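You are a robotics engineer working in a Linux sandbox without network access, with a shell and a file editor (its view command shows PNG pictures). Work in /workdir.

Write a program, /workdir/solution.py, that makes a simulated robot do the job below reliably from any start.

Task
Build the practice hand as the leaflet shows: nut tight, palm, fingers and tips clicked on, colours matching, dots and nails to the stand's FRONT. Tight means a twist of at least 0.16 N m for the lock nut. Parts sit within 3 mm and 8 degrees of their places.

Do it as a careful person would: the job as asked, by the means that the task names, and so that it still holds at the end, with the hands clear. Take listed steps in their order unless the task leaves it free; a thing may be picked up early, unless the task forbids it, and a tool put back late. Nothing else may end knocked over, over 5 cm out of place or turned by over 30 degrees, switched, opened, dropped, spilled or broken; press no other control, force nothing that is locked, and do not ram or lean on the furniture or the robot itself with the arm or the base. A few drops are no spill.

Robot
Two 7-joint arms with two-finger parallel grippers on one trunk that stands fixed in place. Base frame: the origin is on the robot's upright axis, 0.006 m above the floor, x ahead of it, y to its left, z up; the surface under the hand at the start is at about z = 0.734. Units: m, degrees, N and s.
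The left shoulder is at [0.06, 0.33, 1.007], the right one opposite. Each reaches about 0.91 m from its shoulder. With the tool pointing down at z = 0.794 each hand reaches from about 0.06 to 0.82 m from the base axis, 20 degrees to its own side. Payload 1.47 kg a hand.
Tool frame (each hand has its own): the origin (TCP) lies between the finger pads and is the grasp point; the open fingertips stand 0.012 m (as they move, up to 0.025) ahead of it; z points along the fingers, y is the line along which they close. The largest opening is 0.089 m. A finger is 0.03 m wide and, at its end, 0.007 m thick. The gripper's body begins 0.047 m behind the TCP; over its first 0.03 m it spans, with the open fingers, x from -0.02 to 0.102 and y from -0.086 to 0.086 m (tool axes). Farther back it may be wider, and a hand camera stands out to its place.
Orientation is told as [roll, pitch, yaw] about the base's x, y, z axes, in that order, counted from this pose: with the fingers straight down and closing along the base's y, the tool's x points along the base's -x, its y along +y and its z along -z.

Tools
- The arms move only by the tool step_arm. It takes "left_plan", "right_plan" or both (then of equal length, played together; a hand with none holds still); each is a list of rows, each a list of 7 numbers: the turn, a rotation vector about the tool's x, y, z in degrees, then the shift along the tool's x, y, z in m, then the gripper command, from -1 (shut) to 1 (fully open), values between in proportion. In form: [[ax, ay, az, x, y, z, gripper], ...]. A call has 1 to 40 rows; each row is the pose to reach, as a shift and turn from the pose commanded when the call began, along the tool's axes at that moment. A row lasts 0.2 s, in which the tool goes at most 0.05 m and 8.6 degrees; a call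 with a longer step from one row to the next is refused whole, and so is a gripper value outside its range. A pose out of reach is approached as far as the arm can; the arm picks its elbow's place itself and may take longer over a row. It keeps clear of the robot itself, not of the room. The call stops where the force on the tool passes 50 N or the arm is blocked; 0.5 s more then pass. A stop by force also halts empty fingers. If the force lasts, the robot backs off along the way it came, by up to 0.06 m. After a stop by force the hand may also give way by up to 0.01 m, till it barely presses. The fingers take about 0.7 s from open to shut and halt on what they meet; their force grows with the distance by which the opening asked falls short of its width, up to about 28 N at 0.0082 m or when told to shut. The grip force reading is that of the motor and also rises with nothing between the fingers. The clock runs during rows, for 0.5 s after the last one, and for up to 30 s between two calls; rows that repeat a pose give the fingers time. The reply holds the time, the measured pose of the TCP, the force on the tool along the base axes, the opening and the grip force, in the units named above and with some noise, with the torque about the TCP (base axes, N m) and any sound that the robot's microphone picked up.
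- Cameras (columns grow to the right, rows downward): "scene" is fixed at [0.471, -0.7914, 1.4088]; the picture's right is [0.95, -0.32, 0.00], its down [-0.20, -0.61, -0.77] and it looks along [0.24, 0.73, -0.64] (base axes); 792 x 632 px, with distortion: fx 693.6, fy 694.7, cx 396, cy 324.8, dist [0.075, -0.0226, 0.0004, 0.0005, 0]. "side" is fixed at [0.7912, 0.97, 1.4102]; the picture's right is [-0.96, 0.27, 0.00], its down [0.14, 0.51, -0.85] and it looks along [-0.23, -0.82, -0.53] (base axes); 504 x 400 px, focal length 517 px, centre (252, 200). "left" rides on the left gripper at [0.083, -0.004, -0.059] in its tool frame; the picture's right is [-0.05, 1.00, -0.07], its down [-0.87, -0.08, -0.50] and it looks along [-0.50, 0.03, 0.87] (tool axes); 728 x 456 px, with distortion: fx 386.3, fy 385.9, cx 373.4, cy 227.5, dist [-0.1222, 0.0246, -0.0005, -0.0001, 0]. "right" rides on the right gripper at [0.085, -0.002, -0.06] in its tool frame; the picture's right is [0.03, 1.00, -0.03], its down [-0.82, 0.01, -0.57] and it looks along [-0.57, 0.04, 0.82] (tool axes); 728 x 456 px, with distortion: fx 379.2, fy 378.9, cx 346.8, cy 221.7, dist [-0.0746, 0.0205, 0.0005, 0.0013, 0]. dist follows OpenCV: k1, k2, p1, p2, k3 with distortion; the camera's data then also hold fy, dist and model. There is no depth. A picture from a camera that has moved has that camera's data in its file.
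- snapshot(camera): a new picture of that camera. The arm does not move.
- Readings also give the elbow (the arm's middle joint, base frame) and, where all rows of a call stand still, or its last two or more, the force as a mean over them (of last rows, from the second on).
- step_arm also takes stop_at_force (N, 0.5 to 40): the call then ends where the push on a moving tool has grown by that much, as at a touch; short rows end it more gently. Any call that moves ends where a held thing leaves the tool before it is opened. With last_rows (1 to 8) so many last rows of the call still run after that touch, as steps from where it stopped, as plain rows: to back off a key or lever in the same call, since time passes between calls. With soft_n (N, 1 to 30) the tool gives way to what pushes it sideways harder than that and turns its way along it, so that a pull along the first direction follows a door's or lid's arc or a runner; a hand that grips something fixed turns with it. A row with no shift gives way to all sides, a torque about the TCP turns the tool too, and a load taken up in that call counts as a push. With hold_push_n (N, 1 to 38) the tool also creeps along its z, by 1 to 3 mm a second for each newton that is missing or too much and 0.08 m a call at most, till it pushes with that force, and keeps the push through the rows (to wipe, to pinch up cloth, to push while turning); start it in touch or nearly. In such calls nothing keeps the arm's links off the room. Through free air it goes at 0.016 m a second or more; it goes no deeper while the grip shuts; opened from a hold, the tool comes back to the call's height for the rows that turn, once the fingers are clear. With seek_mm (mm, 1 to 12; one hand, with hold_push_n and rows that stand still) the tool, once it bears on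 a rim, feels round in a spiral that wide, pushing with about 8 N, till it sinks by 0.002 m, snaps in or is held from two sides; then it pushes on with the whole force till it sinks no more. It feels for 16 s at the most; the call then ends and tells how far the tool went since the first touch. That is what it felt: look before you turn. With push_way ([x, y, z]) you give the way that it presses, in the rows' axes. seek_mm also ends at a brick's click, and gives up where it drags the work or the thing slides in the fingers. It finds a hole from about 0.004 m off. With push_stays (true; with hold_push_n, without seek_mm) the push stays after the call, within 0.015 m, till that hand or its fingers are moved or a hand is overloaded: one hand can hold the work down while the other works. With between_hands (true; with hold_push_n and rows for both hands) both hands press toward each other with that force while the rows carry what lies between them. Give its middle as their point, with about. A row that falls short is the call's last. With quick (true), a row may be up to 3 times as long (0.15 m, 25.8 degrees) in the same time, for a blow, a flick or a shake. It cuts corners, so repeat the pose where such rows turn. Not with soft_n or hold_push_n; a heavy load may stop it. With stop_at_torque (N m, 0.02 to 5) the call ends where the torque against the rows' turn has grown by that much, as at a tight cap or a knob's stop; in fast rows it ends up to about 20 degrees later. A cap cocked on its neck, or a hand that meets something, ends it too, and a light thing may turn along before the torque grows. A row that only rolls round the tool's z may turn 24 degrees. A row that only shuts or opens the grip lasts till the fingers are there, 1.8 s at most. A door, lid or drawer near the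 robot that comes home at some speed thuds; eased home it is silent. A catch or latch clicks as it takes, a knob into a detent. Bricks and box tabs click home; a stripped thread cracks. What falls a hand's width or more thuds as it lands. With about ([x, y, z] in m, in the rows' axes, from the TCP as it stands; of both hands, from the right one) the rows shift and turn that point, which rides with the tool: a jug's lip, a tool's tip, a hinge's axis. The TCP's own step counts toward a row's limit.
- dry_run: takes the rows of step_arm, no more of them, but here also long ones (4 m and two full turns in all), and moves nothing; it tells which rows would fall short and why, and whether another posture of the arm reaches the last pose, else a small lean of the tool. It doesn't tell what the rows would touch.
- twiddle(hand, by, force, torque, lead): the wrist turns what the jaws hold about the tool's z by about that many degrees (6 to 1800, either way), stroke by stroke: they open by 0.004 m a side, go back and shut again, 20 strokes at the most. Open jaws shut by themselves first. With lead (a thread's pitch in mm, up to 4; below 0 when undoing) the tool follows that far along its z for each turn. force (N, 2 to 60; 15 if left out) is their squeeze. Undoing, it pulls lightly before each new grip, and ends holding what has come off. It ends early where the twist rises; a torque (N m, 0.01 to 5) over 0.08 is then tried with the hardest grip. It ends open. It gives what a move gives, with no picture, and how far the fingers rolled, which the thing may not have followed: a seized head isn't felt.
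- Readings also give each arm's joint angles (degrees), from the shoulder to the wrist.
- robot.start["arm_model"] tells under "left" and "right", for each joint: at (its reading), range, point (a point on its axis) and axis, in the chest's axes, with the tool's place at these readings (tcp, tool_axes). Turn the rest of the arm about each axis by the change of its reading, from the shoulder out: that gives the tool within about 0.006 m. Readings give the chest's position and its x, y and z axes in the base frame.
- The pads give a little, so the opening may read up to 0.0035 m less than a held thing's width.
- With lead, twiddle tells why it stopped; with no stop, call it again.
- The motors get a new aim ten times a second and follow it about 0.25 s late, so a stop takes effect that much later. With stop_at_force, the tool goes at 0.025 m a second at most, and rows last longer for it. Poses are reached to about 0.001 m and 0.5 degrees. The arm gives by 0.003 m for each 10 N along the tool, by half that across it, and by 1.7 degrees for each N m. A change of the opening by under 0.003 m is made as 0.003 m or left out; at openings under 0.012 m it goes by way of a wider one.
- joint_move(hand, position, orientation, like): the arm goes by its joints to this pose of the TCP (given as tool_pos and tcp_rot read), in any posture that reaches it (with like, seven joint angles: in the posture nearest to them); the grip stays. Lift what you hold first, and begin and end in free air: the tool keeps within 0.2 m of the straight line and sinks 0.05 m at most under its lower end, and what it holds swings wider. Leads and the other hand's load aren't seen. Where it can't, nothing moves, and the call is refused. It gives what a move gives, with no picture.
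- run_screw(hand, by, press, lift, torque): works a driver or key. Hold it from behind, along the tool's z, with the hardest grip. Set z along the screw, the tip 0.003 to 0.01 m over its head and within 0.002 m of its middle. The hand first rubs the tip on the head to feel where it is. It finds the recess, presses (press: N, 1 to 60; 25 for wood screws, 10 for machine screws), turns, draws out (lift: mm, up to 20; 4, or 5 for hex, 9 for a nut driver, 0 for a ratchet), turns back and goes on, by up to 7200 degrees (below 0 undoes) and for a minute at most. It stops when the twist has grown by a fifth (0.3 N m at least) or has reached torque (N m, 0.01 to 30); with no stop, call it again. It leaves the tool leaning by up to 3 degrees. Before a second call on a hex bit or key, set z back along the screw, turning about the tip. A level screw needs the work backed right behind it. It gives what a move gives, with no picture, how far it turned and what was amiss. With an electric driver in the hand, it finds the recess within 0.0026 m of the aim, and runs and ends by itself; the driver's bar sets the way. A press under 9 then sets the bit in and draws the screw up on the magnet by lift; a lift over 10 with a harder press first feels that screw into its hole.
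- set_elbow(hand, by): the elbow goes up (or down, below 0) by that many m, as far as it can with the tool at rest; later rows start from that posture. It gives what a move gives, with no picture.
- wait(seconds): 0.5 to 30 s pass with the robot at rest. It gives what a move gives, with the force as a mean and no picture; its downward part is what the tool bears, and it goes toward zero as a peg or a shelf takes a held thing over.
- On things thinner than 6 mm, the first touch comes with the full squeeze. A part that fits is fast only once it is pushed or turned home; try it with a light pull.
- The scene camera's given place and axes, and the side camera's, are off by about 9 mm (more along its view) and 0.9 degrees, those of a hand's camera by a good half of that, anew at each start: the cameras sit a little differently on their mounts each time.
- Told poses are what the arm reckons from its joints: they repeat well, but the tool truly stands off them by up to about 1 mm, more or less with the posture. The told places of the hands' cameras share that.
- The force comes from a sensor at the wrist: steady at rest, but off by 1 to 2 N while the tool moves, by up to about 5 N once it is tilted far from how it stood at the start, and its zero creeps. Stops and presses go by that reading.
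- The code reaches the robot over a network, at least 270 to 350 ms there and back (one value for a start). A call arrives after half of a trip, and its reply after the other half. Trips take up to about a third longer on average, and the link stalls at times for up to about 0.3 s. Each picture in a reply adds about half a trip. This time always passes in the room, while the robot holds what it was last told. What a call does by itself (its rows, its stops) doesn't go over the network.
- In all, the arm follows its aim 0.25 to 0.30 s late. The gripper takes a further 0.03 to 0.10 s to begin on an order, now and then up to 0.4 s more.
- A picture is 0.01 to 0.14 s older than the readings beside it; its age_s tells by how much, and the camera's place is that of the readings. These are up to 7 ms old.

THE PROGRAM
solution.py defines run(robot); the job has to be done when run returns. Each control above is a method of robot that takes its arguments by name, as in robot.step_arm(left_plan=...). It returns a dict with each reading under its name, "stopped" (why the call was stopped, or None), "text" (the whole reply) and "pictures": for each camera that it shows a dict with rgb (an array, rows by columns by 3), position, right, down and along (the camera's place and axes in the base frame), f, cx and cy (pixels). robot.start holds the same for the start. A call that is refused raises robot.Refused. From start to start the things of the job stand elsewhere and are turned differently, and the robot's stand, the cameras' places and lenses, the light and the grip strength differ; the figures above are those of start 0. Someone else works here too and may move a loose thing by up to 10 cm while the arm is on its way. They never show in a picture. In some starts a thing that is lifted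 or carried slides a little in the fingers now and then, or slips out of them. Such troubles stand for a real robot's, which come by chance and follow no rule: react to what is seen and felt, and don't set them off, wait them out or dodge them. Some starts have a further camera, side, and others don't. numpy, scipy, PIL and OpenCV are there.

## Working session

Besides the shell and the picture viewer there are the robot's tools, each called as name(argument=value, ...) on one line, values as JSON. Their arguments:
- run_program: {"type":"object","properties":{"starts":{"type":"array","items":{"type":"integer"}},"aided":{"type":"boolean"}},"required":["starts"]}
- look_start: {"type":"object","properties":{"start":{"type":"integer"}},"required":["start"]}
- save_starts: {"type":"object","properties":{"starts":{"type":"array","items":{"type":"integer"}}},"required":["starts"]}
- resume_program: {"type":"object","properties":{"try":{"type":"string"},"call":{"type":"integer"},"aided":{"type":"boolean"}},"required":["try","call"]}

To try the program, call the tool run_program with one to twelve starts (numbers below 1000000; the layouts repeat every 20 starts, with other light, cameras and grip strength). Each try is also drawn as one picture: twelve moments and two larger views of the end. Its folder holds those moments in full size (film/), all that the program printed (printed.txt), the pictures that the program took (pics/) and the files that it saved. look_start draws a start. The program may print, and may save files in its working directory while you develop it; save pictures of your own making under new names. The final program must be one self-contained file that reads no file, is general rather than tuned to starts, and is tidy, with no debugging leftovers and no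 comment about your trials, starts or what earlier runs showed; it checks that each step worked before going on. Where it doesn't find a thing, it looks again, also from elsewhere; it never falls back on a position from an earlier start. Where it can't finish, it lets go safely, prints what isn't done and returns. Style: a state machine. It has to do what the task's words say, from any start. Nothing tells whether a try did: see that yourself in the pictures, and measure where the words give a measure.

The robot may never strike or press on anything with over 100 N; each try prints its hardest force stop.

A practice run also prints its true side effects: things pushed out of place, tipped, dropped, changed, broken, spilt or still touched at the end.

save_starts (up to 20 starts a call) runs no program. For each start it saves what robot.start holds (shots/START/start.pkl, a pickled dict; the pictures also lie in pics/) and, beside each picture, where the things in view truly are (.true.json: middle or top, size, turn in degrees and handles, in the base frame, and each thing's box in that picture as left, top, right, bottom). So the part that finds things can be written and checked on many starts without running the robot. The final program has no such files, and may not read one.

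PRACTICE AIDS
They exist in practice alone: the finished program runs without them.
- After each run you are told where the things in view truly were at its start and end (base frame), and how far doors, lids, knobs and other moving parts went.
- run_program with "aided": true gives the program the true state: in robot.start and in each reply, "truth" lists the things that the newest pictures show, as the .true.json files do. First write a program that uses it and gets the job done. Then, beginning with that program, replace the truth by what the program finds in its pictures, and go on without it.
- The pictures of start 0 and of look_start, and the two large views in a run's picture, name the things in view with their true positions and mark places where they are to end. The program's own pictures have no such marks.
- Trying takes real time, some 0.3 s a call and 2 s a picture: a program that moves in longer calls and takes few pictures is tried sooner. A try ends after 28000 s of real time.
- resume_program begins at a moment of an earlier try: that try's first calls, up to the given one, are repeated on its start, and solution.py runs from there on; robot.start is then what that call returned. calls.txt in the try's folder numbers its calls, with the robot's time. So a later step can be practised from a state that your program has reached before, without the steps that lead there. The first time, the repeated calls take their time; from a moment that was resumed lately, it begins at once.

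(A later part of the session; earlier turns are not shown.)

```bash
cd /workdir; cat src/o_hands.py src/p_job.py
```

```text
# ---------------------------------------------------------------- handling

TOUCH = 5.0
PUSHES = (6, 11, 16, 21, 26, 31, 36, 40, 42, 42)
# The twists and pushes by which a part is coaxed on, once its peg is in the mouth of the socket.
COAXING = [(0, push) for push in PUSHES[:4]] + [(twist, 18) for twist in [4] * 2 + [-4] * 5 + [4] * 6]
# The pushes under which a tip is rocked in each grip, and down to which height over its seat.
ROCKINGS = (((11, 14, 14, 14, 14), 2.5), ((14, 16, 18, 21, 24), -2), ((18, 22, 26), -3), ((20, 25, 30), -4))
NAIL_LEAN = 3  # a jaw that bears on the nail tilts a tip backward by about this much
TIGHT = 0.27  # N m; well over the 0.16 that is asked for


class Hands:
    """Picks parts up, sets them down and puts them on."""

    def __init__(self, eyes):
        self.eyes, self.mover, self.rig, self.bench = eyes, eyes.mover, eyes.rig, eyes.bench
        self.unloaded, self.axes = np.zeros(3), TOOL_DOWN

    def feel_to(self, hand, *goals, pace=5.0, force=TOUCH):
        """Moves on till the last goal or a touch. Returns how far short of the goal the tool is."""
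        self.rig.glide(hand, *goals, pace=pace, stop_at_force=force)
        self.mover.check_hold(hand)
        return apart(self.rig.tool(hand), goals[-1])[0]

    def to_height(self, hand, height, **options):
        tool = self.rig.tool(hand)
        return self.feel_to(hand, shift((height - tool[2, 3]) * Z) @ tool, **options)

    def tare(self, hand):
        self.unloaded, self.axes, self.rig.clicks = self.rig.force(hand), self.rig.tool(hand)[:3, :3], 0

    def load(self, hand):
        return self.rig.force(hand) - self.unloaded

    def bear(self, hand, push, part):
        """Bears down on a part's seat with a force, a little toward the rod so that the stand doesn't rock."""
        inward = (self.bench.stand - self.bench.seat(part))[:3, 3] * [1, 1, 0] / 450
        self.rig.lean(hand, self.load(hand) + push * (inward - Z), self.axes)
        self.mover.check_hold(hand)

    def twist(self, hand, angle):
        """Turns the part in a hand about its own axis, and keeps the push on it."""
        tool, self.axes = self.rig.tool(hand), rot(2, angle) @ self.axes
        self.rig.play(hand, [inv(tool) @ about(rot(2, angle), self.mover.held_pose(hand)[:3, 3]) @ tool])

    def relax(self, hand):
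        self.rig.glide(hand, self.rig.tool(hand), pace=8)
        self.mover.check_hold(hand)

    def close_on(self, hand, part, T, grasp):
        """Goes in from before a part, which has the pose T, and grips it. The opening tells how far the jaws turned it."""
        goal = T @ grasp.pose
        before = goal @ shift((8 - grasp.back) * Z)
        if self.feel_to(hand, before, goal @ shift(-4 * Z)) < 3 and self.feel_to(hand, goal, pace=1.5) < 3:
            self.tare(hand)
            self.rig.jaws(hand, 0)
        width = self.rig.opening(hand)
        ways = (turn(yaw * T[2, :3]) @ grasp.pose[:3, 1] for yaw in sorted(range(-80, 81, 5), key=abs))
        firm = grasp.body[grasp.body[:, 2] <= TIP_LENGTH] if part.is_tip else grasp.body
        across = next((way for way in ways if 0.92 * np.ptp(firm @ way) - 3.5 < width), None)
        if across is None or width > 1.05 * grasp.width + 1.2:
            self.rig.jaws(hand, grasp.width + PICK_SPARE)
            self.feel_to(hand, before)
            raise Trouble(f"the jaws missed the {part.name}")
        tool = self.rig.tool(hand)
        held = inv(tool) @ T @ about(rot(0, -NAIL_LEAN * part.is_tip * across[1] ** 2), part.shape.middle)
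        held = about(turn_onto(T[:3, :3] @ across @ tool[:3, :3], Y), apply(held, firm.mean(0))) @ held
        held[1, 3] -= midway(apply(held, firm))[1]
        self.mover.holds[hand], part.pose, part.stage = Hold(part, held, width), None, Stage.LOOSE

    def take(self, part, move):
        self.mover.park(OTHER[move.hand])
        self.rig.jaws(move.hand, move.grasp.width + PICK_SPARE)
        self.mover.travel(move.hand, move.posture)
        self.eyes.confirm(part, move.hand)
        self.close_on(move.hand, part, part.pose, move.grasp)

    def lift(self, hand, force):
        """Lifts the part in a hand, and rocks it where it binds. Tells whether it came up."""
        height = self.rig.tool(hand)[2, 3] + LIFT
        for pace in (4, 1, 1):
            if self.to_height(hand, height, pace=pace, force=force) < 5:
                self.eyes.sight_held(hand)
                return True
            self.rock(hand)
        return False

    def pick(self, part, move):
        self.take(part, move)
        if not self.lift(move.hand, 12):
            part.pose = self.release(move.hand)
            raise Trouble(f"the {part.name} doesn't come up")

    def release(self, hand):
        """Lets go of a part and backs off. Returns the part's pose."""
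        hold, tool = self.mover.holds[hand], self.rig.tool(hand)
        corners = apply(hold.pose, hold.part.shape.corners)
        self.rig.jaws(hand, hold.width + RELEASE_SPARE + 1)
        self.mover.holds[hand] = None
        self.feel_to(hand, tool @ shift((corners[:, 2].min() - fingertip(hold.width) - 18) * Z), force=10)
        return tool @ hold.pose

    def carry_over(self, hand, site):
        """Brings a part above a site, or a little short of it at the end of the arm's reach."""
        goal = site.pose @ inv(self.mover.holds[hand].pose)
        inward = unit((self.rig.arms[hand].shoulder - goal[:3, 3]) * [1, 1, 0])
        options = (self.mover.posture(hand, shift(site.rise * Z + short * inward) @ goal, goal) for short in (0, 4, 8))
        posture = next((posture for posture, _ in options if posture is not None), None)
        if posture is None:
            raise Trouble("the part has turned in the jaws")
        self.mover.travel(hand, posture)
        self.eyes.sight_held(hand)

    def set_down(self, hand, site):
        part = self.mover.holds[hand].part
        self.carry_over(hand, site)
        goal = self.mover.tool_for(hand, site.pose, True)
        if self.feel_to(hand, shift(25 * Z) @ goal, shift(4 * Z) @ goal) < 3:
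            self.feel_to(hand, shift(-2.5 * Z) @ goal, pace=0.6, force=2.5)
        part.pose = self.release(hand)
        self.to_height(hand, goal[2, 3] + 2 * LIFT, force=10)

    def withdraw(self, hand):
        """Lifts a hand clear of the work, and lays down what it holds."""
        hold, tool = self.mover.holds[hand], self.rig.tool(hand)
        near_stand = norm((tool - self.bench.stand)[:2, 3]) < 130
        height = self.bench.summit() + 90 if near_stand and hold else self.bench.board[2, 3] + 130
        if tool[2, 3] < height - 5:
            self.to_height(hand, height, force=10)
        if hold:
            self.mover.park(OTHER[hand])
            self.set_down(hand, resting_site(self.mover, hand))

    def let_go(self, hand):
        """Lowers what a hand still holds till it touches, and leaves it there."""
        if self.mover.holds[hand]:
            self.to_height(hand, self.bench.board[2, 3], pace=2)
            self.release(hand)
            self.withdraw(hand)

    def hand_over(self, plan):
        giver, taker, grasp = plan.move.hand, plan.takeover.hand, plan.takeover.grasp
        hold = self.mover.holds[giver]
        self.mover.travel(giver, plan.meeting)
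        self.rig.jaws(taker, grasp.width + 2 * PICK_SPARE)
        self.mover.travel(taker, plan.takeover.posture)
        self.mover.check_hold(giver)
        self.eyes.sight_held(giver, [self.eyes.snap(hand) for hand in HANDS])
        self.close_on(taker, hold.part, self.mover.held_pose(giver), grasp)
        self.release(giver)
        self.mover.park(giver)
        self.mover.check_hold(taker)

    def put_on(self, hand, site):
        """Puts the part in a hand on its peg or rod. Returns the hands whose cameras see it there."""
        part = self.mover.holds[hand].part
        self.carry_over(hand, site)
        goal = self.mover.tool_for(hand, self.bench.seat(part), not part.shape.keyed)
        self.feel_to(hand, shift(site.rise * Z) @ goal, shift((part.travel + 7) * Z) @ goal)
        onlookers = [hand, OTHER[hand]][:1 + self.eyes.watch(OTHER[hand], part)]
        for tries in (0, 1, 7, 16):
            self.mover.check_hold(hand)
            goal = self.eyes.aim(onlookers if tries < 16 else [hand])
            if apart(goal, self.rig.tool(hand))[1] > 35 or self.feel_to(hand, shift((part.travel + 3) * Z) @ goal, pace=2) > 3:
                raise Trouble(f"the {part.name} can't be lined up in this grip")
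            if any(self.slide_on(hand, goal, k) for k in range(tries)):
                self.push_home(hand, goal)
                return onlookers
        raise Trouble(f"the {part.name} doesn't go on")

    def slide_on(self, hand, goal, k):
        """Lowers a part at the k-th point of a spiral round the aim. Where it meets the rim it is lifted again."""
        hold = self.mover.holds[hand]
        part, seat = hold.part, (goal @ hold.pose)[:3, 3]
        if k:
            self.feel_to(hand, shift(rot(2, 137.5 * k) @ [0.7 * np.sqrt(k), 0, part.travel + 2.5]) @ goal, pace=1.5)
        self.tare(hand)
        for twist, push in COAXING if part.shape.keyed else COAXING[:3]:
            if twist:
                self.twist(hand, twist)
            if self.load(hand)[2] < 3:
                self.to_height(hand, goal[2, 3] - 2, pace=0.6 if part.shape.keyed else 1.2, force=4)
            self.bear(hand, push, part)
            height = self.rig.tool(hand)[2, 3] - goal[2, 3]
            if height > part.travel - 0.8 or norm(self.mover.held_pose(hand)[:2, 3] - seat[:2]) > 5.5:
                break
            if height < part.proud:
                return True
        self.relax(hand)
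        self.to_height(hand, goal[2, 3] + part.travel + 2.5, pace=1.5, force=15)
        return False

    def push(self, hand, part, lowest):
        """Pushes on a part harder and harder, till it clicks or the hand slides past it. Tells whether it clicked."""
        for push in PUSHES if part.shape.keyed else ():
            if not self.rig.clicks and self.rig.tool(hand)[2, 3] > lowest and push > self.load(hand)[2] + 2:
                self.bear(hand, push, part)
        if self.load(hand)[2] > 8:
            self.relax(hand)
        return self.rig.clicks > 0

    def rock(self, hand):
        """Rocks the part in a hand round in a narrow cone, which frees it where it binds on its peg."""
        tool, foot = self.rig.tool(hand), apply(self.mover.held_pose(hand), 5 * Z)
        leans = [np.clip(1.5 * min(k, 12 - k), 0, 3) * rot(2, 45 * k) @ X for k in range(1, 15)]
        self.rig.play(hand, [inv(tool) @ about(turn(lean), foot) @ tool for lean in leans])

    def regrip(self, hand, goal):
        self.rig.jaws(hand, self.mover.holds[hand].width + RELEASE_SPARE)
        self.feel_to(hand, shift(2.5 * Z) @ goal, pace=2)
        self.rig.jaws(hand, 0)

    def work_down(self, hand, tip, goal):
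        """Works a tip down its tight peg. Where the jaws slide past it, they take it anew. Tells whether it clicked."""
        for grip, (pushes, height) in enumerate(ROCKINGS):
            if grip:
                self.regrip(hand, goal)
            for push in pushes:
                if not self.rig.clicks and self.rig.tool(hand)[2, 3] > goal[2, 3] + height:
                    self.bear(hand, push, tip)
                if not self.rig.clicks and self.rig.tool(hand)[2, 3] > goal[2, 3] + height:
                    self.rock(hand)
            if self.push(hand, tip, goal[2, 3] - 2):
                return True
        return False

    def push_home(self, hand, goal):
        """Pushes the part in a hand down on its seat, and lets go of it. A tip that jams is pulled off for a new attempt."""
        part = self.mover.holds[hand].part
        clicked = self.work_down(hand, part, goal) if part.is_tip else self.push(hand, part, goal[2, 3] - 4)
        if part.is_tip and not clicked and part.jams < 2:
            part.jams += 1
            self.regrip(hand, goal)
            if self.lift(hand, 6):
                raise Trouble(f"the {part.name} jammed on its peg")
        part.fast = clicked or part.shape in (COLLAR, SLEEVE)
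        part.pose, part.stage = self.mover.held_pose(hand) if part.shape is NUT else self.bench.seat(part), Stage.MOUNTED
        self.release(hand)

    def pressings(self, part):
        """Ways to lay the jaws' sides on a part's top: from the front, or from the side and behind the nail for a tip.

        Each is a cost, the hand, its posture above the part, and the tool's pose on it.
        """
        corners = part.shape.solids[0].corners if part.is_tip else part.shape.corners
        crown = apply(part.pose, corners[corners[:, 2] > corners[:, 2].max() - 0.5].mean(0) + 4.5 * part.is_tip * Y)
        inward = 180 * (apply(inv(self.bench.stand), crown)[0] > 0)
        for hand, askew in itertools.product(HANDS, (-15, 0, 15)):
            R = self.bench.stand[:3, :3] @ frame(downward(inward + askew if part.is_tip else 90, 3), Z)
            touch = pose(R, crown + R @ [16, 0, -17 if part.is_tip else -12])
            posture, cost = self.mover.posture(hand, shift(35 * Z) @ touch, touch)
            yield cost + abs(askew) / 30, hand, posture, touch

    def press(self, part):
        """Presses a part home from above, where the jaws can't slip as a grip can."""
        _, hand, posture, touch = min(self.pressings(part), key=itemgetter(0))
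        if posture is None:
            raise Trouble(f"the top of the {part.name} is out of reach")
        self.mover.park(OTHER[hand])
        self.rig.jaws(hand, 17 if part.shape is PALM else 0)
        self.mover.travel(hand, posture)
        if self.feel_to(hand, shift(5 * Z) @ touch) > 3:
            raise Trouble(f"something is over the {part.name}")
        self.tare(hand)
        self.feel_to(hand, shift(-4 * Z) @ touch, pace=0.6, force=4)
        part.fast |= self.push(hand, part, touch[2, 3] - part.proud)
        self.rig.glide(hand, shift(35 * Z) @ touch)

    def strokes(self, seat):
        """Ways to turn the nut at any height: the cost, the hand, its first posture, the tool's first pose and the turn."""
        for hand, tilt, span in itertools.product(HANDS, (-25, -15, -5, 5, 15, 25), (90, 150)):
            arm, R = self.rig.arms[hand], rot(1, tilt) @ TOOL_DOWN
            low_corner = R @ [-16 * np.sign(R[2, 0]), 0, fingertip(NUT_WIDTH)]
            tool = seat @ pose(R, 3 * Z - low_corner * [0.3, 0, 1])
            middle = min(range(0, 360, 5), key=lambda yaw: arm.stretch(about(rot(2, yaw), seat[:3, 3]) @ tool))
            arc = [about(rot(2, middle + yaw), seat[:3, 3]) @ tool for yaw in np.linspace(span / 2, -span / 2 - 15, 11)]
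            posture, cost = self.mover.posture(hand, arc[0] @ shift(-45 * Z), *arc)
            yield cost - span / 20 + max(max(map(arm.stretch, arc)) - 600, 0) / 15, hand, posture, arc[0], span

    def grip_nut(self, hand):
        self.rig.jaws(hand, 0)
        if abs(self.rig.opening(hand) - NUT_WIDTH) > 4:
            self.rig.jaws(hand, NUT_WIDTH + PICK_SPARE)
            raise Trouble("the jaws missed the nut")

    def stroke(self, hand, arc, axis):
        """Turns the nut along an arc. Tells whether it resists."""
        self.grip_nut(hand)
        stopped = self.rig.glide(hand, *arc, stop_at_torque=0.3)["stopped"]
        twist = self.rig.torque(hand, axis)[2]
        self.rig.jaws(hand, NUT_WIDTH + 8)
        return bool(stopped) or twist - self.rig.torque(hand, axis)[2] > 0.13

    def snug(self, hand, axis):
        """Turns the nut on in small steps, bearing down so that the stand stays put. Returns the twist that it then bears."""
        free, twist = self.rig.torque(hand, axis)[2], 0
        self.grip_nut(hand)
        self.rig.lean(hand, -8 * Z, self.rig.tool(hand)[:3, :3])
        for _ in range(12):
            tool = self.rig.tool(hand)
            self.rig.play(hand, [inv(tool) @ about(rot(2, -0.4 - 2 * (TIGHT - twist)), axis) @ tool] * 3)
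            twist = self.rig.torque(hand, axis)[2] - free
            if twist >= TIGHT:
                break
        self.rig.jaws(hand, NUT_WIDTH + 8)
        return twist

    def tighten(self, nut):
        """Screws the nut down stroke by stroke, till it is tight."""
        seat = self.bench.seat(nut)
        _, hand, posture, start, span = min(self.strokes(seat), key=itemgetter(0))
        if posture is None:
            raise Trouble("the nut is out of reach")
        self.mover.park(OTHER[hand])
        self.rig.jaws(hand, NUT_WIDTH + PICK_SPARE)
        self.mover.travel(hand, posture)
        if self.feel_to(hand, start) > 3:
            raise Trouble("the jaws don't get round the nut")
        arc = [about(rot(2, -a), seat[:3, 3]) @ shift(-PITCH * a / 360 * Z) @ start for a in np.arange(0, span + 1, 7.5)]
        nut.pose, nut.fast = seat, False
        for _ in range(3200 // span):
            nut.fast = self.stroke(hand, arc, seat[:3, 3]) and any(self.snug(hand, seat[:3, 3]) >= TIGHT for _ in range(2))
            if nut.fast:
                break
            self.rig.glide(hand, *arc[np.argmin([apart(T, self.rig.tool(hand))[1] for T in arc])::-1])
        self.feel_to(hand, self.rig.tool(hand) @ shift(-45 * Z), force=10)


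# ---------------------------------------------------------------- the job

MOST_SETBACKS = 15
PLACE_TOLERANCE, TURN_TOLERANCE = 3, 8
TROUBLES = Trouble, ValueError, cv2.error  # a fit to pictures that show nothing fails with one of the last two


class State(Enum):
    CHOOSE = auto()
    SURVEY = auto()
    LOCATE = auto()
    PLAN = auto()
    MAKE_ROOM = auto()
    PICK = auto()
    SET_DOWN = auto()
    HAND_OVER = auto()
    PUT_ON = auto()
    FASTEN = auto()
    CHECK = auto()
    RECOVER = auto()
    FINISH = auto()
    DONE = auto()


class Job:
    """The state machine. Each state is a method of its name that returns the next state, or raises Trouble."""

    def __init__(self, robot):
        self.bench = Bench(make_kit())
        self.mover = Mover(Rig(robot), self.bench)
        self.eyes = Eyes(self.mover)
        self.hands = Hands(self.eyes)
        self.part, self.course, self.move, self.onlookers = None, None, None, ()
        self.done = set()

    def run(self):
        state = State.CHOOSE
        while state is not State.DONE:
            try:
                state = getattr(self, state.name.lower())()
            except TROUBLES as trouble:
                print(f"{state.name.lower()}: {trouble}")
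                self.part.setbacks += 1
                state = State.RECOVER if self.part.setbacks < MOST_SETBACKS + 3 else State.FINISH

    def choose(self):
        self.part = next((part for part in self.bench.parts if part.stage < Stage.CHECKED), None)
        if self.part is None or self.part.setbacks >= MOST_SETBACKS:
            return State.FINISH
        return State.LOCATE if self.bench.surveyed else State.SURVEY

    def survey(self):
        self.eyes.survey(DICE.uniform(-50, 50, 3) * [1, 1, 0] * min(self.part.setbacks, 1))
        self.bench.surveyed = True
        return State.CHOOSE

    def locate(self):
        part, self.onlookers = self.part, ()
        while part.pose is None and part.leads:
            self.eyes.search(part)
        if part.pose is None:
            part.setbacks += 1
            return State.SURVEY
        if part.stage is Stage.LOOSE:
            self.eyes.inspect(part)
            return State.PLAN
        self.eyes.review(part)
        return State.FASTEN if part.stage is Stage.MOUNTED else State.CHECK

    def plan(self):
        self.course = Planner(self.mover, self.part).plan()
        return State.PICK if self.course else State.MAKE_ROOM

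    def make_room(self):
        """Where there is no way to grip a part, a loose one beside it is laid elsewhere."""
        blocked = self.part
        cloud = apply(blocked.pose, blocked.shape.sketch)
        gaps = {part: part.shape.distance(apply(inv(part.pose), cloud), 60) for part in self.bench.parts
                if part is not blocked and part.pose is not None and part.stage is Stage.LOOSE}
        if min(gaps.values(), default=60) >= 60:
            raise Trouble(f"no way to grip the {blocked.name}")
        blocked.setbacks += 1
        self.part = min(gaps, key=lambda part: gaps[part] + 20 * part.setbacks)
        self.eyes.inspect(self.part)
        self.course = Planner(self.mover, self.part).by_moving_closer()
        if self.course is None:
            raise Trouble(f"no way to make room for the {blocked.name}")
        return State.PICK

    def pick(self):
        self.move = self.course.move
        self.hands.pick(self.part, self.move)
        return State.PUT_ON if self.course.seats else State.HAND_OVER if self.course.takeover else State.SET_DOWN

    def set_down(self):
        self.hands.set_down(self.move.hand, self.move.goal)
        self.part.moves += 1
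        self.part.setbacks += self.part.moves > 2
        return State.CHOOSE

    def hand_over(self):
        self.hands.hand_over(self.course)
        self.move = self.course.takeover
        return State.PUT_ON

    def put_on(self):
        self.onlookers = self.hands.put_on(self.move.hand, self.move.goal)
        return State.FASTEN if self.part.shape is NUT else State.CHECK

    def fasten(self):
        self.onlookers = ()
        if self.part.shape is NUT:
            self.hands.tighten(self.part)
        elif self.part.shape.keyed:
            self.hands.press(self.part)
        self.part.fastenings += 1
        return State.CHECK

    def check(self):
        """A part that is not fast, or is seen off its seat, is fastened again. If that doesn't help, it is named at the end."""
        part = self.part
        distance, angle = self.eyes.review(part, self.onlookers)
        if part.fast and distance < PLACE_TOLERANCE and angle < TURN_TOLERANCE:
            self.done.add(part)
        elif part.fastenings < 2:
            return State.FASTEN
        part.pose, part.stage = self.bench.seat(part), Stage.CHECKED
        return State.CHOOSE

    def recover(self):
        if self.bench.board is not None:
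            for hand in sorted(HANDS, key=lambda hand: self.mover.holds[hand] is not None):
                self.hands.withdraw(hand)
        return State.CHOOSE

    def finish(self):
        for step, hand in itertools.product((self.hands.let_go, self.mover.park), HANDS):
            try:
                step(hand)
            except TROUBLES as trouble:
                print(f"finish: {trouble}")
        left = [part.name for part in self.bench.parts if part not in self.done]
        print("Not done: " + ", ".join(left) if left else "The practice hand is built.")
        return State.DONE


def run(robot):
    Job(robot).run()
```

```bash
cd /workdir; cat src/i_mover.py src/n_eyes.py
```

```text
# ---------------------------------------------------------------- moving about

LINK_RADIUS = 55.0
DETOURS = (50 * Z, 120 * Z, 170 * Z, 230 * Z, 70 * Z + 50 * X, 100 * (Z - X), 330 * Z - 80 * X)
EYE, SIGHT = np.array([84.0, 0, -60]), unit([-0.42, 0, 0.91])


@dataclass
class Hold:
    """A part in the jaws, with its pose in the tool's axes: as last seen, and as it was gripped or last slid."""
    part: "Part"
    pose: np.ndarray
    width: float

    def __post_init__(self):
        self.gripped = self.pose

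    def squared(self, T, opening):
        """A pose in the jaws, set right where the opening shows that a tip has rolled till its nail lies flat on a pad."""
        askew = wrap(2 * heading(T[1, 1::-1])) / 2
        flat = self.part.is_tip and abs(askew) < 28 and opening < np.ptp(self.part.shape.corners[:, 1])
        return T @ pose(rot(2, flat * (np.clip(askew, -3, 3) - askew)))


def box_gaps(boxes, points):
    """The distance from each box to the nearest of the points."""
    d = np.maximum(boxes[:, None, 0] - points, points - boxes[:, None, 1])
    return (norm(np.maximum(d, 0)) + np.minimum(d.max(-1), 0)).min(1, initial=1e3)


def box_corners(boxes):
    return boxes[:, list(itertools.product((0, 1), repeat=3)), np.arange(3)]


class Mover:
    """Takes the arms from posture to posture, clear of the work and of each other."""

    def __init__(self, rig, bench):
        self.rig, self.bench = rig, bench
        self.holds, self.trails = dict.fromkeys(HANDS), {hand: [] for hand in HANDS}
        self.homes = {hand: self.home_posture(hand) for hand in HANDS}

    def home_posture(self, hand):
        arm = self.rig.arms[hand]
        postures = arm.postures(pose(frame([0.6, 0, -1], X), arm.shoulder * [1, 1.2, 1] + [400, 0, 90]))
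        return postures[np.argmin(arm.strain(postures) + abs(postures[:, [2, 6]]).sum(1) / 200)]

    def check_hold(self, hand):
        hold = self.holds[hand]
        if hold and self.rig.opening(hand) < 0.6 * hold.width:
            self.holds[hand], hold.part.leads = None, (self.rig.tool(hand)[:3, 3],)
            self.rig.jaws(hand, hold.width)
            raise Trouble(f"the {hold.part.name} slipped out of the jaws")

    def held_pose(self, hand):
        return self.rig.tool(hand) @ self.holds[hand].pose

    def tool_for(self, hand, T, any_yaw):
        """The tool's pose that gives the held part the pose T; with any_yaw it is turned no more than need be."""
        if any_yaw:
            now = self.held_pose(hand)[:3, :3]
            T = pose(turn_onto(now @ T[2, :3], Z) @ now, T[:3, 3])
        return T @ inv(self.holds[hand].pose)

    def links(self, hand, joints):
        """The tool's pose, and the centres of balls that hold the arm."""
        arm = self.rig.arms[hand]
        T, (elbow, bend, wrist, back, neck) = arm.forward(joints)
        return T, np.vstack([np.linspace(arm.shoulder, elbow, 5), (elbow + bend) / 2, np.linspace(bend, wrist, 6), back, neck])

    def boxes(self, hand, opening=None):
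        hold = self.holds[hand]
        opening = round(self.rig.opening(hand) if opening is None else opening)
        if hold is None:
            return gripper_boxes(opening, opening)
        corners = apply(hold.pose, hold.part.shape.corners)
        return np.r_[gripper_boxes(opening, opening), [[corners.min(0), corners.max(0)]]]

    def gauge(self, hand, opening=None, beside=None):
        """A function that tells an arm's clearances in a posture, beside the other arm as it stands or is given."""
        boxes, other = self.boxes(hand, opening), OTHER[hand]
        corners = box_corners(boxes).reshape(-1, 3)
        low, high = corners.min(0) - 40, corners.max(0) + 40
        there, balls = self.links(other, self.rig.joints(other) if beside is None else beside)
        grip = [(gripper_shape(round(self.rig.opening(other))), there)]
        if self.holds[other]:
            grip.append((self.holds[other].part.shape, there @ self.holds[other].pose))
        clouds = [np.vstack([apply(T, shape.sketch) for shape, T in things]) for things in (grip, self.bench.things()) if things]

        def clearance(joints):
            T, own = self.links(hand, joints)
            gaps = []
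            for cloud in clouds:
                local = apply(inv(T), cloud)
                gaps += [box_gaps(boxes, local[((local > low) & (local < high)).all(1)]).min(), cdist(own, cloud).min() - LINK_RADIUS]
            return np.r_[gaps, box_gaps(boxes, apply(inv(T), balls)).min() - LINK_RADIUS - 10,
                         cdist(own, balls).min() - 2 * LINK_RADIUS - 15,
                         self.bench.room(apply(T, corners)), self.bench.room(own[3:]) - LINK_RADIUS,
                         3 * (box_gaps(boxes, apply(inv(T), own[:10])).min() - LINK_RADIUS)]
        return clearance

    def passable(self, hand, start, end, clearance, ends):
        """Whether the arm can swing straight from one posture to another; near the ends it may pass closer."""
        arm = self.rig.arms[hand]
        shares = np.sin(np.linspace(0, np.pi / 2, int(abs(end - start).max() / 2) + 8))[:, None] ** 2
        way = start + shares * (end - start)
        places = arm.forward(way)[0][:, :3, 3]
        if (norm(places - places[0] - shares * (places[-1] - places[0])).max() > 160
                or places[:, 2].min() < min(places[0, 2], places[-1, 2]) - 35):
            return False
        needed = np.minimum(np.min([gaps + 0.25 * norm(places - place)[:, None] for place, gaps in ends], 0), 28)
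        return all((clearance(way[i]) > needed[i]).all() for i in np.argsort(np.arange(len(way)) * 0.618 % 1)[::-1])

    def waypoints(self, hand, start, goal, extra):
        """Postures by which an arm may go: where it has been, above and behind the straight way, and some at random."""
        arm = self.rig.arms[hand]
        first, last = arm.forward(np.array([start, goal]))[0]
        nodes = [self.homes[hand], *self.trails[hand][-5:-1], arm.nudged(start, -70 * first[:3, 2]), arm.nudged(goal, -70 * last[:3, 2])]
        steps = itertools.product((0, 0.3, 0.5, 0.7, 1), DETOURS, [0])
        strays = zip(DICE.random(extra), DICE.normal(130 * Z - 50 * X, 80, (extra, 3)), DICE.normal(0, 20, (extra, 7)))
        for share, step, bend in (*steps, *strays):
            between = start + share * (goal - start) + bend
            nodes.append(arm.nudged(between, blend(first, last, share)[:3, 3] + step - arm.forward(between)[0][:3, 3]))
        return nodes

    def route(self, hand, goal, extra=0):
        """The postures by which the arm gets to the goal, or None. A part is best carried low over the board."""
        arm, start, clearance = self.rig.arms[hand], self.rig.joints(hand), self.gauge(hand)
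        ends = [(arm.forward(q)[0][:3, 3], np.minimum(clearance(q), 8) - 2) for q in (start, goal)]
        if self.passable(hand, start, goal, clearance, ends):
            return [goal]
        nodes = [start, goal] + [q for q in self.waypoints(hand, start, goal, extra) if clearance(q).min() > 10]
        _, depth, height = apply(WORLD if self.bench.board is None else inv(self.bench.board), arm.forward(np.array(nodes))[0][:, :3, 3]).T
        peril = bool(self.holds[hand]) * ((height / 30) ** 2 + 2 * np.maximum(BOARD_Y[0] + 40 - depth, 0))
        cost = cdist(nodes, nodes, "chebyshev") + 20 + 30 * arm.strain(np.array(nodes)) + peril
        while True:
            before = dijkstra(cost, indices=0, return_predecessors=True)[1]
            if before[1] < 0:
                return None
            path = [1]
            while path[0]:
                path.insert(0, before[path[0]])
            for i, j in itertools.pairwise(path):
                if not self.passable(hand, nodes[i], nodes[j], clearance, ends):
                    cost[i, j] = cost[j, i] = 0
                    break
            else:
                return [nodes[i] for i in path[1:]]

    def is_at(self, hand, posture):
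        return abs(posture - self.rig.joints(hand)).max() < 12 and max(apart(self.rig.tool(hand), self.links(hand, posture)[0])) < 3

    def travel(self, hand, goal, route=None):
        if self.is_at(hand, goal):
            return
        other = OTHER[hand]
        route = route or self.route(hand, goal) or self.route(hand, goal, 40)
        if route is None and not self.holds[other] and (way_home := self.route(other, self.homes[other], 40)):
            self.travel(other, self.homes[other], way_home)
            route = self.route(hand, goal, 80)
        if route is None:
            raise Trouble(f"no free way for the {hand} arm")
        for posture in route:
            self.sweep_to(hand, posture)
            self.trails[hand].append(self.rig.joints(hand))

    def sweep_to(self, hand, goal, stride=40):
        """Swings straight to a posture, in stretches so short that the robot takes no way of its own."""
        start = self.rig.joints(hand)
        tools = self.rig.arms[hand].forward(np.linspace(start, goal, 9))[0]
        turned = sum(apart(A, B)[1] for A, B in itertools.pairwise(tools))
        for posture in np.linspace(start, goal, int(max(abs(goal - start).max(), 0.8 * turned) / stride) + 2)[1:]:
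            try:
                stopped = self.rig.swing(hand, posture)["stopped"]
            except Refusal:
                if stride < 5:
                    raise
                self.sweep_to(hand, posture, stride / 3)
                continue
            self.check_hold(hand)
            if stopped:
                raise Trouble(f"the {hand} arm was stopped: {stopped}")

    def park(self, hand):
        self.travel(hand, self.homes[hand])

    def posture(self, hand, *poses, near=None):
        """The easiest posture at the first pose from which the arm can go on through the others, and its cost."""
        arm, later, cost = self.rig.arms[hand], None, 0
        for T in reversed(poses):
            postures = arm.postures(T)
            if not len(postures):
                return None, np.inf
            if later is not None:
                step = cdist(postures, later, "chebyshev")
                cost = (cost + np.where(step < 35, step / 30, np.inf)).min(1)
            later, cost = postures, cost + arm.strain(postures) / len(poses)
        cost += abs(later - (self.rig.joints(hand) if near is None else near)).max(1) / 150
        return (later[cost.argmin()] if np.isfinite(cost.min()) else None), cost.min()

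    def viewpoint(self, hand, target, way, distance, rolls=range(0, 360, 30), besides=(None,)):
        """The easiest posture, free beside some of the other arm, in which a hand's camera looks at a target, and its cost."""
        options, gauges = [], [self.gauge(hand, beside=beside) for beside in besides]
        upright = frame(way, Z + 0.3 * unit(target - self.rig.arms[hand].shoulder))
        for roll in rolls:
            R = upright @ rot(2, roll) @ frame(SIGHT, X).T
            options.append(self.posture(hand, pose(R, target - distance * unit(way) - R @ EYE)))
        for posture, cost in sorted(options, key=itemgetter(1)):
            if posture is not None and all(clearance(posture).min() > 14 for clearance in gauges):
                return posture, cost
        return None, np.inf


def downward(azimuth, slope):
    """The direction that runs along an azimuth and so many degrees below the level."""
    return rot(2, azimuth) @ rot(1, slope) @ X


# ---------------------------------------------------------------- looking

# The views of one side of the table: how far out, the azimuth and slope of the sight line, and the camera's roll.
SURVEY = ((0.0, -15, 52, 0), (0.4, -70, 58, 0), (1.0, -10, 65, 0), (1.0, 0, 90, -70), (0.6, 75, 66, -100), (0.0, 0, 90, 40))
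SIDE = {"left": 1, "right": -1}
GRIPPER_SHADE = 0.9  # how much darker things may look under a gripper, as a logarithm


def close_fit(part):
    """How well a part has to match from close by: a keyed one better, but less so after setbacks."""
    return GOOD_FIT + part.shape.keyed * max(0.12 - 0.02 * part.setbacks, 0)


class Eyes:
    """Takes the hand cameras to where they can see, and keeps what is known of the parts up to date."""

    def __init__(self, mover):
        self.mover, self.rig, self.bench = mover, mover.rig, mover.bench
        self.cameras = Cameras(mover.rig)

    def visit(self, hand, options):
        """Goes to the first of some postures that can be reached. Tells whether there was one."""
        for posture, _ in options:
            if posture is not None and (route := self.mover.route(hand, posture)):
                with suppress(Refusal):
                    self.mover.travel(hand, posture, route)
                    return True
        return False

    def snap(self, hand, shade=GRIPPER_SHADE):
        self.rig.settle()
        view = self.cameras.snap(hand)
        view.shade = shade
        return view

    def sweep(self, offset):
        """Views of the whole table from both hands."""
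        views = []
        for hand, side in SIDE.items():
            self.mover.park(OTHER[hand])
            for out, azimuth, slope, roll in SURVEY:
                target = np.array([690, 90 + side * (60 + 270 * out), 750]) + offset
                outward = unit((target - self.rig.arms[hand].shoulder) * [1, 1, 0])
                ways = [unit(downward(side * azimuth, slope) + lean * outward) for lean in (0, 0.2, 0.5, 1)]
                rolls = side * roll + np.array([-15, 0, 15])
                if self.visit(hand, (self.mover.viewpoint(hand, target, way, 325 / -way[2], rolls) for way in ways)):
                    views.append(self.snap(hand, shade=0))
        return views

    def first_survey(self, views):
        """Finds the board, the stand and the parts, and by them where the cameras truly sit."""
        calibration, board = Calibration(self.cameras, views), find_board(views)
        if board is None:
            raise Trouble("the board is not to be seen")
        board, = calibration.adjust([(BOARD, board)], (6, 4, 3, 2))
        self.bench.board = self.bench.stand = board
        for hand in HANDS:
            self.cameras.greys[hand][:] = balance([view for view in views if view.hand == hand], board)
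        Finder(self.bench, views).find(self.bench.parts)
        sure = [part for part in self.bench.parts if part.pose is not None and self.match(part, views_of(views, part.centre)) > 0.5]
        board, *poses = calibration.adjust([(BOARD, board)] + [(part.shape, part.pose) for part in sure], (3, 2))
        self.bench.board = self.bench.stand = board
        for part, T in zip(sure, poses):
            part.pose = T

    def later_survey(self, views):
        """Finds the board and all loose parts anew, and the stand if that was lost."""
        self.bench.board = follow(BARE_BOARD, self.bench.board, views, (0, 0, 2, 5, 5, 0))[1]
        if not self.bench.surveyed:
            stand = find_stand(views, self.bench.built(), self.bench.stand)
            if stand is None:
                raise Trouble("the stand is not to be seen")
            self.bench.move_stand(stand)
        loose = [part for part in self.bench.parts if part.stage is Stage.LOOSE]
        for part in loose:
            part.pose = None
        Finder(self.bench, views).find(loose)

    def survey(self, offset):
        """Looks the whole table over, and notes where to look closer for what is still missing."""
        views = self.sweep(offset)
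        (self.first_survey if self.bench.board is None else self.later_survey)(views)
        for part in self.bench.parts:
            part.leads = Finder(self.bench, views).leads(part) if part.pose is None else ()

    def match(self, part, views):
        return quality(part.shape, part.pose, views, self.bench.things([part]))

    def close_views(self, target, distance):
        """Views of a place from two sides."""
        hand = min(HANDS, key=lambda h: norm(target - self.rig.arms[h].shoulder))
        self.mover.park(OTHER[hand])
        azimuth, views = heading(target - self.rig.arms[hand].shoulder), []
        for side in (1, -1):
            options = (self.mover.viewpoint(hand, target, downward(azimuth + side * turned, slope), distance * scale)
                       for scale in (1, 1.3) for turned, slope in ((50, 48), (30, 48), (60, 65), (20, 65), (15, 35)))
            if self.visit(hand, (option for option in options if option[0] is not None and self.sees(hand, option[0], target))):
                views.append(self.snap(hand, shade=0))
        return views

    def sees(self, hand, posture, target):
        """Whether no other thing hides a place from a hand's camera in a posture."""
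        eye = (self.rig.arms[hand].forward(posture)[0] @ self.cameras.mounts[hand])[:3, 3]
        return not any(solid.crossed(apply(inv(T), [target]), apply(inv(T), eye), 6)[0]
                       for shape, T in self.bench.things() if shape.distance(apply(inv(T), [target])) > 7
                       for solid in shape.solids)

    def search(self, part):
        """Looks for a lost part at the first of its leads: on its seat, if that is near, and all around."""
        (place, *part.leads), seat = part.leads, self.bench.seat(part)
        if norm(place[:2] - seat[:2, 3]) < 60:
            fit, T = self.on_seat(part, self.close_views(apply(seat, part.shape.middle), 220))
            if fit > GOOD_FIT:
                part.pose, part.stage = T, Stage.MOUNTED
                return
        Finder(self.bench, self.close_views(np.r_[place[:2], self.bench.ground(place)], 320), close_fit(part)).find([part])

    def inspect(self, part):
        """Looks closely where a part is thought to be. If another lies there, the two were mixed up."""
        place, hint = part.centre, part.pose
        views = self.close_views(place, 160 + part.shape.radius)
        before = {p: p.pose for p in self.bench.parts if p is not part and part.parent and p.parent and p.stage is Stage.LOOSE}
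        place[2] = self.bench.ground(place)
        part.lose()
        Finder(self.bench, views, close_fit(part)).assign([part, *before], [place], hint)
        if part.pose is None:
            part.pose = next((T for p, T in before.items() if p.pose is not T), None)
            raise Trouble(f"the {part.name} is not where it seemed to be")

    def confirm(self, part, hand):
        """Makes sure that a part still lies before a hand, and corrects its pose. If another hides it, the jaws will tell."""
        views, others = [self.snap(hand)], self.bench.things([part])
        if views[0].shows(apply(part.pose, part.shape.sketch), others).mean() < 0.15:
            return
        upright = is_upright(part.pose)
        part.pose = refine(part.shape, part.pose, views, (0.5, 0.5, 4, 1, 1, 0.4) if upright else (4, 0.7, 3, 1, 1, 0.4), others,
                           (8, 5, 3, 2), pose(frame(Z, X if upright else part.pose[:3, 2])))
        if self.match(part, views) < 0.2:
            part.lose()
            raise Trouble(f"the {part.name} is no longer where it was")

    def held(self):
        """The shapes and poses of what the hands hold."""
        return [(hold.part.shape, self.mover.held_pose(hand)) for hand, hold in self.mover.holds.items() if hold]

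    def sight_held(self, hand, views=None, tool=None):
        """Measures how a part sits in the jaws."""
        hold, views = self.mover.holds[hand], views or [self.snap(hand)]
        tool, shape, others = self.rig.tool(hand) if tool is None else tool, hold.part.shape, self.bench.things()
        T = tool @ hold.squared(hold.gripped, self.rig.opening(hand))
        axes = pose(frame(T[:3, 2], tool[:3, 1]))
        loose = np.array((2, 1, 6 * shape.keyed, 0.3, 1.2, 1.2) if len(views) == 1 else (3, 2, 6 * shape.keyed, 1, 2, 2))
        firm = loose * (0.4, 0.25, 0.15, 0.5, 1, 1) if hold.part.is_tip else loose
        fits = [refine(shape, T, views, firm, others, (7, 5, 3, 2), axes),
                refine(shape, tool @ hold.pose, views, loose, others, (20, 14, 9, 5, 3, 2), axes)]
        if len(views) > 1:
            fits.append(refine(shape, shift(-7 * Z) @ T, views, 1.5 * loose, others, (10, 7, 5, 3, 2), axes))
        if shape is PALM:
            fits += [refine(shape, T @ pose(rot(2, roll)), views, loose, others, (7, 5, 3, 2), axes) for roll in (-20, 20)]
        elif hold.part.is_finger and len(views) > 1:
            fits.append(set_roll(shape, fits[0], views, others, trust=0.04))
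        merits = np.array([quality(shape, fit, views, others) for fit in fits])
        merits[0] = max(merits[0] / (0.75 if hold.part.is_tip else 0.9), 0.25)
        hold.pose = hold.squared(inv(tool) @ fits[merits.argmax()], self.rig.opening(hand))
        if merits.argmax():
            hold.gripped = hold.pose
        return merits.max()

    def watch(self, hand, part):
        """Brings a hand's camera before the stand, out of the other's way, to see a part's seat and, if it can, its dot."""
        target = apply(self.bench.seat(part), part.travel * Z)
        front = heading(self.bench.stand[:3, 1])
        busy, hold = self.rig.tool(OTHER[hand]), self.mover.holds[OTHER[hand]]
        own = unit(target - apply(busy, self.cameras.mounts[OTHER[hand]][:3, 3]))
        dot = apply(hold.pose, part.shape.marks[0].corners)
        seated = shift(-(part.travel + 7) * Z) @ busy
        course = [self.mover.posture(OTHER[hand], T)[0] for T in (blend(busy, seated, 0.5), seated, seated @ shift(-55 * Z))]

        def cost(way):
            eye = apply(inv(busy), target - 215 * way)
            hidden = np.any([solid.crossed(dot, eye, 1.5) for solid in gripper_shape(round(hold.width)).solids], 0).mean()
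            return abs(way @ own) + 0.3 * SIDE[hand] * way[1] + 0.01 * abs(heading(way) - front) + 0.6 * hidden * part.is_finger

        ways = sorted((downward(front + azimuth, slope) for azimuth in range(-60, 61, 20) for slope in (12, 25)), key=cost)
        return self.visit(hand, (self.mover.viewpoint(hand, target, way, distance, (-30, 0, 30, 180), [None, *course])
                                 for distance in (215, 260) for way in ways))

    def track(self, views, part):
        """Corrects the stand's pose, which may shift as a part is put on."""
        built, others = self.bench.built(), self.bench.loose() + (self.held() or [(part.shape, self.bench.seat(part))])
        merit, T = follow(built, self.bench.stand, views, (0, 0, 3 if built.marks else 0.3, 2, 2, 0), others)
        if merit < 0.3:
            self.bench.surveyed = False
            raise Trouble("the stand is not where it was")
        self.bench.move_stand(T if built.marks else facing(views, built, T, others))

    def anchor(self, view, part):
        """Shifts a view's camera so that it shows the peg for a part just where that is thought to be."""
        shape, T = (part.parent.shape, part.parent.pose) if part.parent else (STAND, self.bench.stand)
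        others = [thing for thing in self.bench.things() if thing[0] is not shape] + self.held()
        top = apply(part.seat, part.travel * Z)
        seen = refine(shape, T, [view], (0.7, 0.7, 0, 0.7, 0.7, 0.5), others, (6, 4, 3, 2), pivot=top)
        view.pose = shift(apply(T, top) - apply(seen, top)) @ view.pose

    def aim(self, hands):
        """The tool's pose that puts the part in the first hand on its seat, as the hands' cameras see the two."""
        hand, part = hands[0], self.mover.holds[hands[0]].part
        views = [self.snap(h) for h in hands]
        if len(views) > 1:
            self.track(views, part)
        for view in views:
            self.anchor(view, part)
        tool = views[0].pose @ inv(self.cameras.mounts[hand])
        self.sight_held(hand, views, tool)
        tally = agreement(part.shape, tool @ self.mover.holds[hand].pose, views, self.bench.things())
        seen, due = sum((tally[mark.colour] for mark in part.shape.marks if mark.colour not in STRESS), np.zeros(2))
        if seen < 0.3 * (due - 20):
            raise Trouble(f"the {part.name} doesn't show its colour to the front")
        return self.rig.tool(hand) @ inv(tool) @ self.mover.tool_for(hand, self.bench.seat(part), not part.shape.keyed)

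    def on_seat(self, part, views):
        """How well some views show a part on or just over its seat, and in which pose."""
        self.track(views, part)
        for view in views:
            self.anchor(view, part)
        seat, others = self.bench.seat(part), self.bench.things([part])
        fits = [refine(part.shape, seat @ shift(height * Z), views, (2, 2, 4 * part.shape.keyed, 1, 1, 2), others, (7, 5, 3, 2))
                for height in (0, 0.7 * part.proud)]
        return max(((quality(part.shape, T, views, others), T) for T in fits), key=itemgetter(0))

    def review(self, part, hands=()):
        """How far a part stands off its seat, seen from where some hands are or else from close by."""
        fit, T = self.on_seat(part, [self.snap(hand) for hand in hands]) if len(hands) > 1 else (0, None)
        if fit < GOOD_FIT:
            fit, T = self.on_seat(part, self.close_views(part.centre, 220))
        if fit < 0.6 * GOOD_FIT:
            part.lose()
            raise Trouble(f"the {part.name} is not on its seat")
        part.pose = T
        return apart(self.bench.seat(part), T)
```

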